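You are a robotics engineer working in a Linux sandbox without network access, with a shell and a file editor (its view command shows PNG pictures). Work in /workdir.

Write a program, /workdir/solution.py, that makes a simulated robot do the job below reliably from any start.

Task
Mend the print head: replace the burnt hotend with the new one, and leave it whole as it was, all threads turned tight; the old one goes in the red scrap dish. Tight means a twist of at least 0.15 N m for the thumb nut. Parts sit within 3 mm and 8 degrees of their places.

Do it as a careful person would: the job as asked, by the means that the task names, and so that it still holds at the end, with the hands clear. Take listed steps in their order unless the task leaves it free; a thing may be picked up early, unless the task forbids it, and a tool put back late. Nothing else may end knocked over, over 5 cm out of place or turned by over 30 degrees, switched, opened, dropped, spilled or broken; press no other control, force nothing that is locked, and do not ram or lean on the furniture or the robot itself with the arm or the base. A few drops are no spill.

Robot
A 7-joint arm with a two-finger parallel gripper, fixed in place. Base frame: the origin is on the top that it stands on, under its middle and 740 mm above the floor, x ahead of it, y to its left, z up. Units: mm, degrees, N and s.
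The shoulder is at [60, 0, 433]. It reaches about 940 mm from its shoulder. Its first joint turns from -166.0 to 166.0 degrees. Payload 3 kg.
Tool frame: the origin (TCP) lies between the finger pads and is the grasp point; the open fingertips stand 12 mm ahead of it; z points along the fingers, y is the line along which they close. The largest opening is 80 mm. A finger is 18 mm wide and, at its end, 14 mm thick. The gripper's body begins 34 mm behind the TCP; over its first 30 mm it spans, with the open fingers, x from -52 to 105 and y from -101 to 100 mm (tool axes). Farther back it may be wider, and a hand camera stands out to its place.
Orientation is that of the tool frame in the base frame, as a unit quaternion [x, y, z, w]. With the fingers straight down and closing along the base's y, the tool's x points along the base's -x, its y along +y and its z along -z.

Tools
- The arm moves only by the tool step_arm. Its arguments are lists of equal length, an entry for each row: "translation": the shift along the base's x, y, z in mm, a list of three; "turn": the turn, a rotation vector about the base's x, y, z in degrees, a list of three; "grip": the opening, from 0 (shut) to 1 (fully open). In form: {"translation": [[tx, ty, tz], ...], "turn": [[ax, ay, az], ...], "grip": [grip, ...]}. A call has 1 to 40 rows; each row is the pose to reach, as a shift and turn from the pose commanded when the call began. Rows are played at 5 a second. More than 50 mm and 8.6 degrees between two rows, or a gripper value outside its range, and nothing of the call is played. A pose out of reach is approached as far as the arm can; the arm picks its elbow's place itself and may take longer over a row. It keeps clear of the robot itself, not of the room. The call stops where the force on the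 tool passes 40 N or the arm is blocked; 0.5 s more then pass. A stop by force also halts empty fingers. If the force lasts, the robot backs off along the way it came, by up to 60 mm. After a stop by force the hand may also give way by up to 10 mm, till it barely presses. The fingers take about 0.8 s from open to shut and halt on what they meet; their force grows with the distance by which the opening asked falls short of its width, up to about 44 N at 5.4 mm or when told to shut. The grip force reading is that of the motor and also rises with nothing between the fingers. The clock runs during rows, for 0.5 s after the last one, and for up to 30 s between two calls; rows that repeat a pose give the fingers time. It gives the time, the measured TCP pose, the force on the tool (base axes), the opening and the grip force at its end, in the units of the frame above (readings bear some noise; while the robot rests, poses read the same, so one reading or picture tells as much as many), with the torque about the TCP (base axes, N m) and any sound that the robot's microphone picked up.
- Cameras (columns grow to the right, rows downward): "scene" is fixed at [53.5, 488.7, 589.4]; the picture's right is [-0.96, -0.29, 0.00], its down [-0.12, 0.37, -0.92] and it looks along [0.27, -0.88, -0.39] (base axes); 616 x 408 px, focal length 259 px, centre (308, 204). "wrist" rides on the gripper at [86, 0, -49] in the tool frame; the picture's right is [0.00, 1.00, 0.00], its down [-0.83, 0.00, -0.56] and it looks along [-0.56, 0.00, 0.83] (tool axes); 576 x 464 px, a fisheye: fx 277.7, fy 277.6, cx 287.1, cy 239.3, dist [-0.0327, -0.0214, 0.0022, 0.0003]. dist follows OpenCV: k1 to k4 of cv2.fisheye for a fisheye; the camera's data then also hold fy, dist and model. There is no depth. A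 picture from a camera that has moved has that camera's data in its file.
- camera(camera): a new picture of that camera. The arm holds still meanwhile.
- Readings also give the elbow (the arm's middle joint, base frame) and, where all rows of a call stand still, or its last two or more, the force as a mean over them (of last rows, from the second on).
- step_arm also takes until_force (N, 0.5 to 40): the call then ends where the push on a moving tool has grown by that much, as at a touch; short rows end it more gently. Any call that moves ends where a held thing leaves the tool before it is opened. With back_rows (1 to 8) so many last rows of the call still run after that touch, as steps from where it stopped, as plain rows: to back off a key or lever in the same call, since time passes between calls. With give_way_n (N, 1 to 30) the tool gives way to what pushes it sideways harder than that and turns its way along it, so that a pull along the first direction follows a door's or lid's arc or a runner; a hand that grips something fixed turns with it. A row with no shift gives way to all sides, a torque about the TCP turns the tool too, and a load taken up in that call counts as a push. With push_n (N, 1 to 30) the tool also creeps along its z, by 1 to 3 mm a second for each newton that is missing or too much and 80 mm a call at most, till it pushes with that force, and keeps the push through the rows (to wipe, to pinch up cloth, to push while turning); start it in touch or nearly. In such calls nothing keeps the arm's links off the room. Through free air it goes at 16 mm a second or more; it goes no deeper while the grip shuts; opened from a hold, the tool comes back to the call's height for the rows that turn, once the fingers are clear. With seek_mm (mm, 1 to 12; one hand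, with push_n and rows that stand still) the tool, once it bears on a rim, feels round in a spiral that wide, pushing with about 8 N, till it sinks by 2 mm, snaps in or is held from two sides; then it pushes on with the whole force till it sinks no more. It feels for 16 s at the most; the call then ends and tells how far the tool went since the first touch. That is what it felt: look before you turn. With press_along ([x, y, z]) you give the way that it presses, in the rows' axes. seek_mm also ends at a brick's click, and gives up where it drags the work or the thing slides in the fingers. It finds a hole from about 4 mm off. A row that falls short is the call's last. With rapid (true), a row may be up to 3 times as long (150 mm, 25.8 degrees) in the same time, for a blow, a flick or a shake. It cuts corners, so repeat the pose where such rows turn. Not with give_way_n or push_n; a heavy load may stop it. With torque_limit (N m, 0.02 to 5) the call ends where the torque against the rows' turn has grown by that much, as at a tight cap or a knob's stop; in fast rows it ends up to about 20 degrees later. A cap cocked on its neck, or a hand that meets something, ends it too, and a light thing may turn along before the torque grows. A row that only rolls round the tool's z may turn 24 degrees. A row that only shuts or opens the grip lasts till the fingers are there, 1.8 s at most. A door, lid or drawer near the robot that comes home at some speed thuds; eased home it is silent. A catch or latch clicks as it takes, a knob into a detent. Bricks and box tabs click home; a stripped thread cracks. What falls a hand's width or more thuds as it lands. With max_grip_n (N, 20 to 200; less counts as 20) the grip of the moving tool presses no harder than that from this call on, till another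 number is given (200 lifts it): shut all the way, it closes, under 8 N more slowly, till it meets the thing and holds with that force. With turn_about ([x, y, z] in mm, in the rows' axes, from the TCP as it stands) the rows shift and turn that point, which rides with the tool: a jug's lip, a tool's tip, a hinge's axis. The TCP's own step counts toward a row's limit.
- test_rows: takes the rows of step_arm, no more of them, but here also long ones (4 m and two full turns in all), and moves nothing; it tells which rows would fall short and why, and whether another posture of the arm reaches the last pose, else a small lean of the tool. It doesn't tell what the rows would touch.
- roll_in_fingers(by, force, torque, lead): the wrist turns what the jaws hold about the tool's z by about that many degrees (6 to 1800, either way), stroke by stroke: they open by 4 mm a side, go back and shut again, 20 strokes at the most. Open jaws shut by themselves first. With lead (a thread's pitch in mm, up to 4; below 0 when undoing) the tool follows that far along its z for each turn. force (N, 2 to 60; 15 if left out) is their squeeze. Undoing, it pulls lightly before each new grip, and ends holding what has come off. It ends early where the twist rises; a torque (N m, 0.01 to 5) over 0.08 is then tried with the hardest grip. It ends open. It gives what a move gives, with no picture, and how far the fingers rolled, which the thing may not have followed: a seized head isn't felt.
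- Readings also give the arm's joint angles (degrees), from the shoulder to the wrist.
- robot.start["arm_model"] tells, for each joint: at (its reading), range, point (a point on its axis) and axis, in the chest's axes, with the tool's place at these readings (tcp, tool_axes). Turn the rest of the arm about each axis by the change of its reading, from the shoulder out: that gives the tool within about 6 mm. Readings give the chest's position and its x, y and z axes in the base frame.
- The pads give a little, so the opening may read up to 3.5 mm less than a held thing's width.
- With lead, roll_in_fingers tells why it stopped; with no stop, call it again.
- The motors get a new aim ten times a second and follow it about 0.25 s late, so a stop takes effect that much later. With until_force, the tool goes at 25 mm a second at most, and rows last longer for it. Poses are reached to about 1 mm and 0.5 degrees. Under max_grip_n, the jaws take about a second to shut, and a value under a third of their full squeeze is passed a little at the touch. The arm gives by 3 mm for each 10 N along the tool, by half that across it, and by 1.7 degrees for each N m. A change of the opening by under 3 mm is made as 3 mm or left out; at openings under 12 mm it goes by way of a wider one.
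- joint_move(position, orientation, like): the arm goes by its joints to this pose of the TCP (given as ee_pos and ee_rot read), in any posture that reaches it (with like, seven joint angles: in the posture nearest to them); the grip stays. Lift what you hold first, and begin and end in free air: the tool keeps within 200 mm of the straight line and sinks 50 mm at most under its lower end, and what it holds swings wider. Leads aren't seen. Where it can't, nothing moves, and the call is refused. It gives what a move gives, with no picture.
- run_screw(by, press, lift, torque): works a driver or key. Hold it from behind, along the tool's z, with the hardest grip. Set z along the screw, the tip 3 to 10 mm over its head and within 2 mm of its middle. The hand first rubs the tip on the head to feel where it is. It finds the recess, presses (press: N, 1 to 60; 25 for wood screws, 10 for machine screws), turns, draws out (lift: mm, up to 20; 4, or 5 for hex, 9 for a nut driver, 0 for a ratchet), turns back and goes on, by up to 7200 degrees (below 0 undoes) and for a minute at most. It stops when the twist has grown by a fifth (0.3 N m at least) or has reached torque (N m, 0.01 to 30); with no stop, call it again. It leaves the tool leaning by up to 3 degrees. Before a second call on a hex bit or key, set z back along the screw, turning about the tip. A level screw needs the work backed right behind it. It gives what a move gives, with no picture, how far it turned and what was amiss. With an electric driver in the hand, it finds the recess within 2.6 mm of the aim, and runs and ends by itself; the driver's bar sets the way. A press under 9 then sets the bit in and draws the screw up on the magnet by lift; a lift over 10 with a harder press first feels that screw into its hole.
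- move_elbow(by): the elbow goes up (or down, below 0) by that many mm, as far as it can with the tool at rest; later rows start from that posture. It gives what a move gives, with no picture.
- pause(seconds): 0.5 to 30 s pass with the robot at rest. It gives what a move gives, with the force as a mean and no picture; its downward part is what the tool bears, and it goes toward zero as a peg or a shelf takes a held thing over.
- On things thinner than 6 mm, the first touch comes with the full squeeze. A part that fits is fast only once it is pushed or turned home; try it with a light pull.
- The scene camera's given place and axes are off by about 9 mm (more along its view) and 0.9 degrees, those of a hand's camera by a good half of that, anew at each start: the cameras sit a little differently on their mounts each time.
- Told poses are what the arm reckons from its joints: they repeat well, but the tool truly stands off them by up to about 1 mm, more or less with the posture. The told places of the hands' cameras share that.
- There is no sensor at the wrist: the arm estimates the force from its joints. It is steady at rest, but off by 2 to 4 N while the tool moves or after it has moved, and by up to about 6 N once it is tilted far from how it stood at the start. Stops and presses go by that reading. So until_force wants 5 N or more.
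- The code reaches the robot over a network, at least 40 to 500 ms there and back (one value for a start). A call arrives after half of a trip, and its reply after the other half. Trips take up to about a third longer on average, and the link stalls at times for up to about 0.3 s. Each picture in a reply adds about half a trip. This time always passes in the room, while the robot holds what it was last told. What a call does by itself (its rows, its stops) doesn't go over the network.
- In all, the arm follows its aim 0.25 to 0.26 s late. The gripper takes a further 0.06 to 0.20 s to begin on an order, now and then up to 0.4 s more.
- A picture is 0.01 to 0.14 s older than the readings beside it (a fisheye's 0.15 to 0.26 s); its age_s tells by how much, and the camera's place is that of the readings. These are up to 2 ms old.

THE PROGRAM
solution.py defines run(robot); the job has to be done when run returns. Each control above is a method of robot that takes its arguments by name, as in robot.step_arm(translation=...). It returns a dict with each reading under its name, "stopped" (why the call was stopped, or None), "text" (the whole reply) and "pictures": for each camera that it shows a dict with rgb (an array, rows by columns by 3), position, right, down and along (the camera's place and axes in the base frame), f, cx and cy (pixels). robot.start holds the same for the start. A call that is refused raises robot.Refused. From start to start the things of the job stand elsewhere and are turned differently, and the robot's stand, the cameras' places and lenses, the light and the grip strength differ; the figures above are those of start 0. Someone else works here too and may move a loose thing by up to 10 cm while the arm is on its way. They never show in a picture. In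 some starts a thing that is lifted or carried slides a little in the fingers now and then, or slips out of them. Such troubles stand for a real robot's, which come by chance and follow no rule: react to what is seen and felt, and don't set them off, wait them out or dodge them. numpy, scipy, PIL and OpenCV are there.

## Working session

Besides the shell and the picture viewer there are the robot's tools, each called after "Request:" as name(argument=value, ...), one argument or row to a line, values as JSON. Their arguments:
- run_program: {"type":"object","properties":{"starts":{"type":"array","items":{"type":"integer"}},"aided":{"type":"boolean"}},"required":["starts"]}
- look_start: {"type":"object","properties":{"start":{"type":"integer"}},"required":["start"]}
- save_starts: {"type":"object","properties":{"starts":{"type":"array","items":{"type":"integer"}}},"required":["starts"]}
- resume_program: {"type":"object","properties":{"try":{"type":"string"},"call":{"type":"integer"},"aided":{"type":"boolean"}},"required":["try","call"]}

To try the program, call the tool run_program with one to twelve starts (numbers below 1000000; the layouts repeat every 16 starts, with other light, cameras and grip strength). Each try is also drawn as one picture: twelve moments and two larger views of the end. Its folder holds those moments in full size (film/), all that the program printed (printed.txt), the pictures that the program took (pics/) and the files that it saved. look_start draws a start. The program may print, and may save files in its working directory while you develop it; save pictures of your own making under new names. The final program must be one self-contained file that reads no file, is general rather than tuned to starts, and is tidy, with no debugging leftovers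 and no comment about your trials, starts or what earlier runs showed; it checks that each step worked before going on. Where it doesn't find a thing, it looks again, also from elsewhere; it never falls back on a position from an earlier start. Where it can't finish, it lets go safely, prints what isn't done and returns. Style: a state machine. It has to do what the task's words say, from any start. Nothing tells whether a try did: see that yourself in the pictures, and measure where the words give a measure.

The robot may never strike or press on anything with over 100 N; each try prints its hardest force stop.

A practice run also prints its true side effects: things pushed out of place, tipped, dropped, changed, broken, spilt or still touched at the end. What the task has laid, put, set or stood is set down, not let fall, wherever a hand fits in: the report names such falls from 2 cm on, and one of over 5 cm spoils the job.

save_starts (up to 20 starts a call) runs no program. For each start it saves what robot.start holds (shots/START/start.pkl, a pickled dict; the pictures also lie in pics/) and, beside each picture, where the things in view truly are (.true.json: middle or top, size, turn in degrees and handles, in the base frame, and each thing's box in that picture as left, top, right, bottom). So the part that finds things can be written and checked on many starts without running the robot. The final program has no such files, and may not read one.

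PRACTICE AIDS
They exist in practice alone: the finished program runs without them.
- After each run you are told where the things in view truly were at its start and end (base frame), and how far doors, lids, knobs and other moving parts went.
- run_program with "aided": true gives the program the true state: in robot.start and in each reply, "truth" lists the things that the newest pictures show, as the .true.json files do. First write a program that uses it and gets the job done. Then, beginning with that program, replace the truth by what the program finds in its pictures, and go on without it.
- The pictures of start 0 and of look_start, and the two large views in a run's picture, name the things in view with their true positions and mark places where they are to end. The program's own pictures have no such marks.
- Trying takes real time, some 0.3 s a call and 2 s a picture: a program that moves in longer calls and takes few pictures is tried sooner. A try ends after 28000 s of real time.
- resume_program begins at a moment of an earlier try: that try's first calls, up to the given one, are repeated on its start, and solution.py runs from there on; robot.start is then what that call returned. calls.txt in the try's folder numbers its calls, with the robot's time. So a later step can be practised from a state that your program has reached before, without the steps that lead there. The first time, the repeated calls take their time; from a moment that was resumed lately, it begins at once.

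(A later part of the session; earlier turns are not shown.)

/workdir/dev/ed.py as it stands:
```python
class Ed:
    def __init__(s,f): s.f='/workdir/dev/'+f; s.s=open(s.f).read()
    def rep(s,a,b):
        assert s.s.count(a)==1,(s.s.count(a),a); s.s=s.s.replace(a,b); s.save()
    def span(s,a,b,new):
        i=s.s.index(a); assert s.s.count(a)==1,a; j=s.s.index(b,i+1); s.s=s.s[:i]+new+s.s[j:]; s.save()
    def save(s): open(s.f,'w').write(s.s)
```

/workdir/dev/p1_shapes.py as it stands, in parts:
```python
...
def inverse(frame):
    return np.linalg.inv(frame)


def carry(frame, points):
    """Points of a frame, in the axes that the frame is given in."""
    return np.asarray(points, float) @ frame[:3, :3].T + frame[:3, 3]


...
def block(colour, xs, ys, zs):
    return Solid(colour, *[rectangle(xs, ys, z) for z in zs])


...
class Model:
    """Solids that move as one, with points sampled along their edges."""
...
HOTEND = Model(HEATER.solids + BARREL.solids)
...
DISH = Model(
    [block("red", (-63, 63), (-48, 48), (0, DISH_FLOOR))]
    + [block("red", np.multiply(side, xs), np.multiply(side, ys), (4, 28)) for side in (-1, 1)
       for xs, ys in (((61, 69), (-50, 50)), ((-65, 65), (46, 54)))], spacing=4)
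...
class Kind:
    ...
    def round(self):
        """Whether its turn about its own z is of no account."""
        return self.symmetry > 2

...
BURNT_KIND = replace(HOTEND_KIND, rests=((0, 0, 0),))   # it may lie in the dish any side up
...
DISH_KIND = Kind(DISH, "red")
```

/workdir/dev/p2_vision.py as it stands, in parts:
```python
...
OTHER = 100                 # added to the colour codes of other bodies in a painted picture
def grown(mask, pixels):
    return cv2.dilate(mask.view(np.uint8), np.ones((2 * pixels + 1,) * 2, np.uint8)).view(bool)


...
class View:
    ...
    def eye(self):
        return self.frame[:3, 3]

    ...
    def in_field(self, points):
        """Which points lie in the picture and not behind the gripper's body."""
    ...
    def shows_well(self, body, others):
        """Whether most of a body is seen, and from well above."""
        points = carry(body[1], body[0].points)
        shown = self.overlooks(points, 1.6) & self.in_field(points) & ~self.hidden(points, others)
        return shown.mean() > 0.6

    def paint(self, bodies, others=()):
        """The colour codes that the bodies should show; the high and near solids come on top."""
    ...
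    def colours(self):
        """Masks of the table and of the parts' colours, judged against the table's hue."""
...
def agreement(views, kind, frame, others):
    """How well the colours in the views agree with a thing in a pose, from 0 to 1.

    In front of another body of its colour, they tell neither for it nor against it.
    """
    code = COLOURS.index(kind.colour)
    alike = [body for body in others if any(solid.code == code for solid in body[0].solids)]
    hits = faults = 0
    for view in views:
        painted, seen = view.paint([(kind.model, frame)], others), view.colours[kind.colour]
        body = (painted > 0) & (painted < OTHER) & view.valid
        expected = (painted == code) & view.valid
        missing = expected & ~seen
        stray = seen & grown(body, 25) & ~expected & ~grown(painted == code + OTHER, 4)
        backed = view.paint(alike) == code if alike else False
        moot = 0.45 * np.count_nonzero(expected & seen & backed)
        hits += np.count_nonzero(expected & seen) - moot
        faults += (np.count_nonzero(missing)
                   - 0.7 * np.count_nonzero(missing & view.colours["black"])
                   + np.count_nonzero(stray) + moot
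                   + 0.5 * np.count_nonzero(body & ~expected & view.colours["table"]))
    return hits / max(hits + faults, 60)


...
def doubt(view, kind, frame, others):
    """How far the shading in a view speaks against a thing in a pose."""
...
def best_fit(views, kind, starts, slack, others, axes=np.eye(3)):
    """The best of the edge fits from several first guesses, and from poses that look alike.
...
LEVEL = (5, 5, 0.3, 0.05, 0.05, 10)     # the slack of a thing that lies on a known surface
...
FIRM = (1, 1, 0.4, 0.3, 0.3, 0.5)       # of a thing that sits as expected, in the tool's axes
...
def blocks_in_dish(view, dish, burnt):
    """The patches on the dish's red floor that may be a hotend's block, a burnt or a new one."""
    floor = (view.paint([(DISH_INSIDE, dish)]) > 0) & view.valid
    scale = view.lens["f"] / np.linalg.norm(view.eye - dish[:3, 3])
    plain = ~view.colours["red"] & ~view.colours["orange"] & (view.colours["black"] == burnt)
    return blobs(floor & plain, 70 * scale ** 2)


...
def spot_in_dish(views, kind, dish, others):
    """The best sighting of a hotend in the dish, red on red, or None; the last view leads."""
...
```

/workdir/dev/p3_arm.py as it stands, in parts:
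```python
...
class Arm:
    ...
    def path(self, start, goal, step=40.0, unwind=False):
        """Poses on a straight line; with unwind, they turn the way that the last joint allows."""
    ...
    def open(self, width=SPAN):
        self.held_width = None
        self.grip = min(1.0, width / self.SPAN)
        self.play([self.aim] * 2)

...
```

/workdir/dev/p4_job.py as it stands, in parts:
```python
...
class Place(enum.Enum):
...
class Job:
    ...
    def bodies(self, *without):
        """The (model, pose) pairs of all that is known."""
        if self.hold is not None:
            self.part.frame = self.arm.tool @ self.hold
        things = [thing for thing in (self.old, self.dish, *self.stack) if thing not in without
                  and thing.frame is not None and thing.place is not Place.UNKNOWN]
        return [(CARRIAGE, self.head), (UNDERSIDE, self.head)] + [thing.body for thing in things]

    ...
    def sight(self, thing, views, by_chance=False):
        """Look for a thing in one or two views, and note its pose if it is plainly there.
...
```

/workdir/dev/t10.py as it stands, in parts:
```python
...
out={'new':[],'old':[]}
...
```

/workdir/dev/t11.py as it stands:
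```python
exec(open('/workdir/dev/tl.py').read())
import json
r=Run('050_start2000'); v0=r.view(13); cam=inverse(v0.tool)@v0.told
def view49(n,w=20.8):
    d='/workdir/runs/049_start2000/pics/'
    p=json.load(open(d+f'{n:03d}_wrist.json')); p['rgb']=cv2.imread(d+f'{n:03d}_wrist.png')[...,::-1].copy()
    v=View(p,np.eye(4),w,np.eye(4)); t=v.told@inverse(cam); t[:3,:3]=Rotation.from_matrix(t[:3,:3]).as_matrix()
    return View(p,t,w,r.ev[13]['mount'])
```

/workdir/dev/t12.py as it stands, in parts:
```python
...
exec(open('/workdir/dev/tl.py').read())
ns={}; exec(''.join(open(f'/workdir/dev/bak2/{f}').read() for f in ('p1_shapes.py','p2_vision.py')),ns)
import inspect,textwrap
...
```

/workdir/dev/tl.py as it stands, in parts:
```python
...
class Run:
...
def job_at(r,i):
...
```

View /workdir/view/a.png

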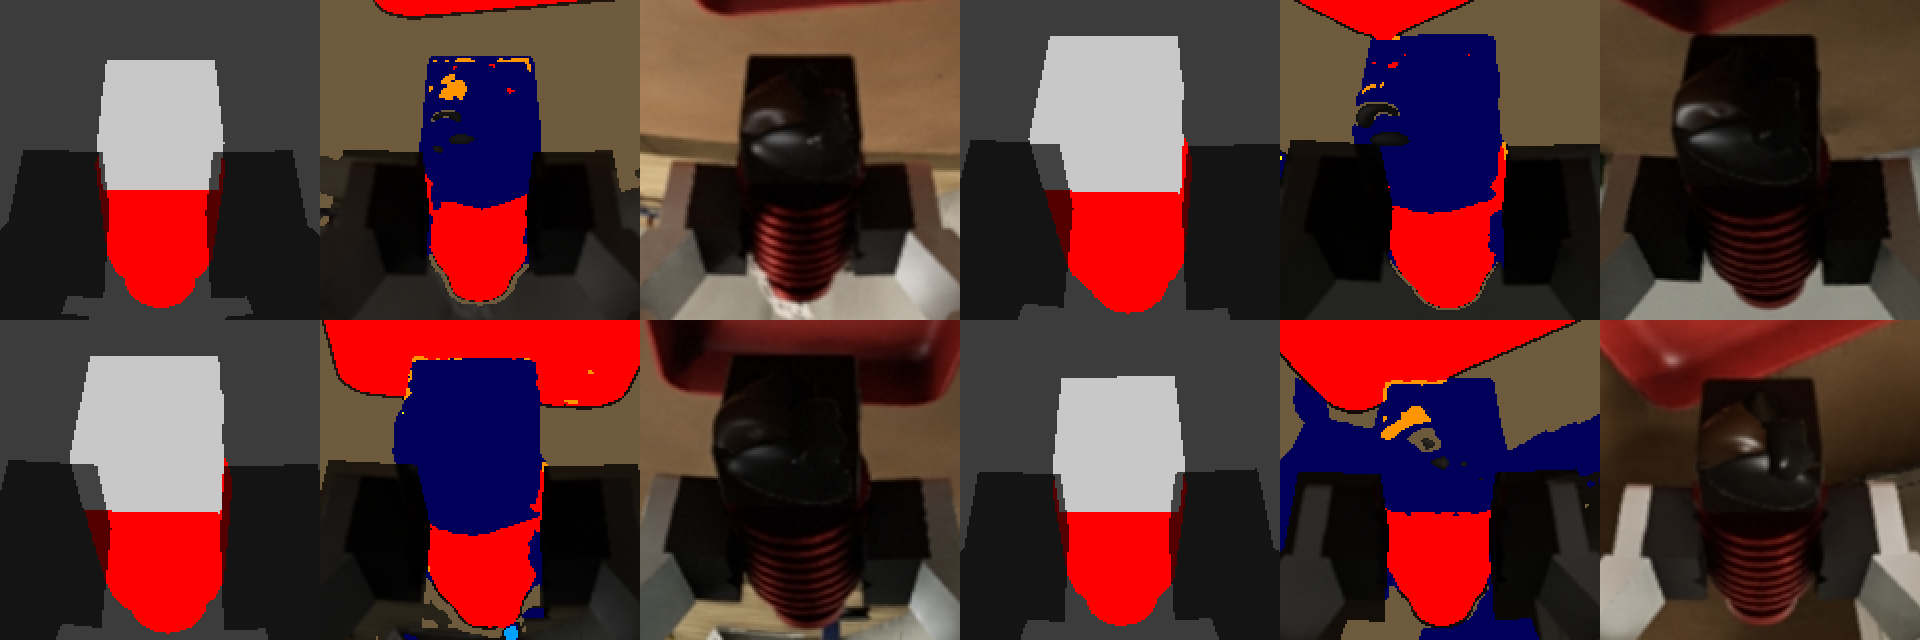

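```bash
cd /workdir/dev; python - <<'E'
exec(open('/workdir/dev/t11.py').read())
for rr,i in ((r,13),(Run('042_start124'),15),(Run('042_start124'),16),(Run('048_start170'),13)):
    view=v=rr.view(i); e=rr.ev[i]; h=inverse(BURNT_KIND.grip); others=rr.bodies(i,'burnt hotend'); kind=BURNT_KIND
    s=best_fit([v],BURNT_KIND,[v.tool@h],FIRM,others,v.tool[:3,:3]); frame=s.frame
    code=4; alike = [body for body in others if any(solid.code == code for solid in body[0].solids)]
    painted, seen = view.paint([(kind.model, frame)], others), view.colours[kind.colour]
    body = (painted > 0) & (painted < OTHER) & view.valid
    expected = (painted == code) & view.valid
    missing = expected & ~seen
    stray = seen & grown(body, 25) & ~expected & ~grown(painted == code + OTHER, 4)
    print(s.agreement,'hit',(expected&seen).sum(),'missing',missing.sum(),(missing&v.colours['black']).sum(),'stray',stray.sum(),'backed',(expected&seen&(v.paint(alike)==code)).sum(),'table',(body&~expected&v.colours['table']).sum(),'doubt',doubt(v,kind,frame,others))
E
```

```text
0.6638849311350837 hit 1957 missing 600 401 stray 31 backed 0 table 1281 doubt 0.0
0.651268008096202 hit 2188 missing 842 612 stray 78 backed 0 table 1360 doubt 0.0
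0.6772808474629392 hit 2161 missing 835 629 stray 48 backed 0 table 1174 doubt 0.0
0.728650803237106 hit 2413 missing 111 52 stray 6 backed 0 table 1636 doubt 0.0
```

```bash
cd /workdir/dev; python - <<'E'
from ed import Ed
e=Ed('p2_vision.py')
e.rep('''        faults += (np.count_nonzero(missing)
                   - 0.7 * np.count_nonzero(missing & view.colours["black"])
                   + np.count_nonzero(stray) + moot
                   + 0.5 * np.count_nonzero(body & ~expected & view.colours["table"]))''','''        dark, bare = view.colours["black"], body & ~expected & view.colours["table"]
        faults += (np.count_nonzero(missing) - 0.7 * np.count_nonzero(missing & dark)
                   + np.count_nonzero(stray) + moot
                   + 0.5 * np.count_nonzero(bare & ~dark if kind is BURNT_KIND else bare))''')
E
cat > t14.py <<'E'
exec(open('/workdir/dev/t11.py').read())
j=job_at(r,14); oth=r.bodies(14,'burnt hotend')
dish0=r.ev[14]['things']['scrap dish'][0]
fs=sorted(int(os.path.basename(f)[:3]) for f in glob.glob('/workdir/runs/049_start2000/pics/*_wrist.png'))
WIDE=Model([block("red",(-61,61),(-46,46),(4,22))],spacing=40); NARROW=DISH_INSIDE
for f in fs:
    v=view49(f,80); P=np.array([888,180,10.])
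    if f<130 or not(v.in_field(P[None])[0] and np.linalg.norm(v.eye-P)<330) or 200<f<345: continue
    j.dish.frame=dish0; j.old.place=Place.UNKNOWN
    if not j.sight(j.dish,[v]): print(f,'no dish'); continue
    o=j.bodies(j.old); out=[]
    for DISH_INSIDE in (NARROW,WIDE):
        b=blocks_in_dish(v,j.dish.frame,True); s=spot_in_dish([v],BURNT_KIND,j.dish.frame,o)
        out.append((len(b),None if s is None else (carry(inverse(j.dish.frame)@s.frame,HOTEND.middle).round().tolist(),round(float(s.support),2),round(float(s.agreement),2),bool(s.sure))))
    print(f,v.eye.round(),out,flush=True)
E
time python t14.py
```

```text
135 [909. 183. 225.] [(0, None), (1, ([-36.0, -1.0, 15.0], 0.5, 0.55, True))]
139 [887. 163. 186.] [(0, None), (1, ([-36.0, -1.0, 17.0], 0.51, 0.54, True))]
142 [887. 162. 296.] [(0, None), (1, ([-36.0, -2.0, 13.0], 0.55, 0.54, True))]
159 [835. 174. 295.] [(1, ([-36.0, -3.0, 12.0], 0.66, 0.54, True)), (1, ([-36.0, -3.0, 12.0], 0.66, 0.54, True))]
187 [907. 183. 225.] [(0, None), (1, ([-36.0, -1.0, 15.0], 0.53, 0.55, True))]
190 [862. 140. 186.] [(1, ([-34.0, -1.0, 16.0], 0.7, 0.54, True)), (1, ([-33.0, 3.0, 14.0], 0.39, 0.55, True))]
193 [860. 140. 297.] [(1, ([-31.0, -1.0, 11.0], 0.51, 0.54, True)), (1, ([-31.0, -1.0, 11.0], 0.51, 0.54, True))]
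350 [874. 153. 186.] [(0, None), (1, ([-39.0, 1.0, 10.0], 0.44, 0.53, True))]
364 [907. 181. 225.] [(0, None), (1, ([-40.0, -46.0, 14.0], 0.42, 0.92, True))]
367 [892. 123. 185.] [(1, ([-30.0, -41.0, 7.0], 0.34, 0.51, True)), (1, ([-30.0, -40.0, 15.0], 0.62, 0.51, True))]
370 [892. 124. 296.] [(0, None), (1, ([-33.0, -42.0, 15.0], 0.49, 0.56, True))]
386 [835. 175. 296.] [(0, None), (1, ([-33.0, -42.0, 16.0], 0.57, 0.51, True))]
409 [765. 174. 296.] [(1, ([-27.0, -33.0, 17.0], 0.31, 0.52, False)), (1, ([-30.0, -43.0, 15.0], 0.49, 0.54, True))]
427 [907. 179. 225.] [(0, None), (1, ([-41.0, -47.0, 12.0], 0.39, 0.82, True))]
430 [898. 124. 184.] [(1, ([-33.0, -41.0, 2.0], 0.41, 0.58, True)), (1, ([-31.0, -41.0, 15.0], 0.6, 0.53, True))]
434 [897. 125. 295.] [(0, None), (1, ([-30.0, -38.0, 19.0], 0.33, 0.55, True))]
449 [835. 174. 295.] [(0, None), (1, ([-33.0, -45.0, 13.0], 0.43, 0.6, True))]
501 [907. 180. 225.] [(0, None), (1, ([-39.0, -44.0, 13.0], 0.57, 0.69, True))]
505 [897. 124. 185.] [(1, ([-31.0, -36.0, 15.0], 0.38, 0.51, True)), (1, ([-31.0, -40.0, 15.0], 0.65, 0.51, True))]
508 [897. 124. 295.] [(0, None), (1, ([-32.0, -43.0, 15.0], 0.44, 0.59, True))]
523 [835. 174. 295.] [(0, None), (1, ([-33.0, -44.0, 15.0], 0.44, 0.55, True))]
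549 [897. 120. 186.] [(1, ([-30.0, -36.0, 15.0], 0.39, 0.52, True)), (1, ([-31.0, -40.0, 14.0], 0.66, 0.53, True))]
554 [907. 180. 226.] [(0, None), (1, ([-42.0, -46.0, 13.0], 0.44, 0.97, True))]
557 [897. 121. 185.] [(1, ([-30.0, -36.0, 15.0], 0.41, 0.52, True)), (1, ([-31.0, -40.0, 14.0], 0.67, 0.53, True))]
561 [897. 120. 296.] [(0, None), (1, ([-33.0, -38.0, 17.0], 0.32, 0.54, True))]
576 [835. 174. 295.] [(0, None), (1, ([-33.0, -42.0, 16.0], 0.57, 0.52, True))]
602 [897. 121. 185.] [(1, ([-32.0, -40.0, 5.0], 0.36, 0.55, True)), (1, ([-31.0, -40.0, 14.0], 0.64, 0.52, True))]
real	1m56.756s
user	3m36.036s
sys	0m0.588s
```

```bash
cd /workdir/dev; cat > t15.py <<'E'
exec(open('/workdir/dev/tl.py').read())
WIDE=Model([block("red",(-61,61),(-46,46),(4,22))],spacing=40); NARROW=DISH_INSIDE
part=int(sys.argv[1])
for d in sorted(glob.glob('/workdir/runs/04[238]_*')+glob.glob('/workdir/runs/050*'))[part::2]:
    if not os.path.exists(d+'/saves.pkl'): continue
    r=Run(os.path.basename(d)); idx=[i for i,e in enumerate(r.ev) if e['state']=='discard']
    if not idx: continue
    last=idx[-1]; dish=r.ev[min(last+1,len(r.ev)-1)]['things']['scrap dish'][0]; mount=r.ev[last]['mount']; n=0
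    for i,e in enumerate(r.ev[:last+1]):
        if e['state']=='find_head': continue
        v=r.view(i); v.frame=v.told@mount
        if not v.shows_well((DISH,dish),[]): continue
        s=best_fit([v],DISH_KIND,[dish],LEVEL,[])
        if not s.sure: continue
        out=[]
        for DISH_INSIDE in (NARROW,WIDE):
            b=blocks_in_dish(v,s.frame,True); g=spot_in_dish([v],BURNT_KIND,s.frame,[(DISH,s.frame)])
            out.append((len(b),None if g is None else (carry(inverse(s.frame)@g.frame,HOTEND.middle).round().tolist(),round(float(g.support),2),round(float(g.agreement),2),bool(g.sure))))
        print(os.path.basename(d),i,e['state'],out,flush=True)
E
(python t15.py 0 > /tmp/a0 & python t15.py 1 > /tmp/a1; wait); cat /tmp/a0 /tmp/a1 | wc -l;  cat /tmp/a0 /tmp/a1 | grep -v "(0, None), (0, None)"
```

```text
131
042_start124 16 discard [(1, ([44.0, -4.0, 11.0], 0.17, 0.52, False)), (1, ([72.0, 20.0, 13.0], 0.21, 0.42, False))]
042_start124 17 discard [(0, None), (1, ([46.0, 31.0, 15.0], 0.15, 0.53, False))]
042_start130 13 discard [(0, None), (1, ([-60.0, 15.0, 16.0], 0.24, 0.61, False))]
042_start132 13 discard [(1, ([34.0, 33.0, 13.0], 0.14, 0.53, False)), (1, ([35.0, 32.0, 13.0], 0.12, 0.53, False))]
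043_start139 13 discard [(1, ([42.0, 9.0, 15.0], 0.13, 0.53, False)), (1, ([21.0, 48.0, 16.0], 0.11, 0.81, True))]
043_start141 13 discard [(1, ([65.0, 21.0, 13.0], 0.16, 0.62, False)), (1, ([33.0, 48.0, 14.0], 0.13, 0.83, True))]
048_start139 13 discard [(1, ([41.0, -2.0, 15.0], 0.14, 0.52, False)), (1, ([51.0, 3.0, 14.0], 0.09, 0.51, False))]
048_start167 13 discard [(0, None), (1, ([32.0, 52.0, 11.0], 0.18, 0.7, True))]
048_start171 16 discard [(1, ([63.0, 14.0, 15.0], 0.13, 0.65, False)), (1, ([30.0, 44.0, 17.0], 0.08, 0.64, False))]
048_start173 13 discard [(1, ([33.0, 45.0, 18.0], 0.08, 0.68, False)), (1, ([33.0, 48.0, 16.0], 0.11, 0.82, True))]
050_start2119 15 discard [(0, None), (1, ([35.0, 50.0, 11.0], 0.23, 0.78, True))]
042_start125 14 discard [(1, ([69.0, -1.0, 15.0], 0.26, 0.57, False)), (1, ([69.0, -1.0, 14.0], 0.26, 0.55, False))]
042_start133 14 discard [(0, None), (1, ([48.0, 32.0, 11.0], 0.18, 0.53, False))]
042_start135 15 discard [(0, None), (1, ([37.0, 34.0, 14.0], 0.15, 0.51, False))]
048_start27 13 discard [(1, ([42.0, -4.0, 16.0], 0.13, 0.5, False)), (1, ([26.0, 34.0, 16.0], 0.08, 0.52, False))]
```

```bash
cd /workdir/dev; ls; wc -l p*.py; grep -n "scrap_is_in_dish\|blocks_in_dish\|spot_in_dish\|DISH_INSIDE" p*.py
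```

```text
bak
bak2
base.py
build.py
cal.pkl
cal0.py
cal_old.pkl
cam14.npy
cam14b.npy
cs.pkl
cs.py
cs2.py
cs3.pkl
cs3.py
cs4.py
cs5.py
e1.py
e10.py
e11.py
e12.py
e13.py
e2.py
e20.py
e21.py
e3.py
e4.py
e5.py
e6.py
e7.py
e8.py
e9.py
e_torque.py
ed.py
ex.py
g.py
geo.py
h1.py
lint.py
log.py
old_p1.py
old_p2.py
p1_shapes.py
p2_vision.py
p3_arm.py
p4_job.py
s.sh
s1.py
s2.py
shape.json
shape.py
t1.py
t10.py
t11.py
t12.py
t13.py
t14.py
t15.py
t2.py
t3.py
t4.py
t5.py
t6.py
t7.py
t8.py
t9.py
tl.py
vw.py
x1.py
xb.py
  389 p1_shapes.py
  676 p2_vision.py
  197 p3_arm.py
  895 p4_job.py
 2157 total
p1_shapes.py:305:DISH_INSIDE = Model([block("red", (-54, 54), (-39, 39), (DISH_FLOOR, 22))], spacing=40)
p2_vision.py:551:def blocks_in_dish(view, dish, burnt):
p2_vision.py:553:    floor = (view.paint([(DISH_INSIDE, dish)]) > 0) & view.valid
p2_vision.py:595:def spot_in_dish(views, kind, dish, others):
p2_vision.py:598:              for blob in blocks_in_dish(views[-1], dish, kind is BURNT_KIND)[:2]]
p4_job.py:324:            sighting = askew = spot_in_dish(views, kind, self.dish.frame, others)
p4_job.py:445:    def scrap_is_in_dish(self):
p4_job.py:446:        return bool(blocks_in_dish(self.search(self.dish), self.dish.frame, burnt=True))
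p4_job.py:452:                and self.scrap_is_in_dish()):
p4_job.py:846:        if not self.scrap_is_in_dish():
```

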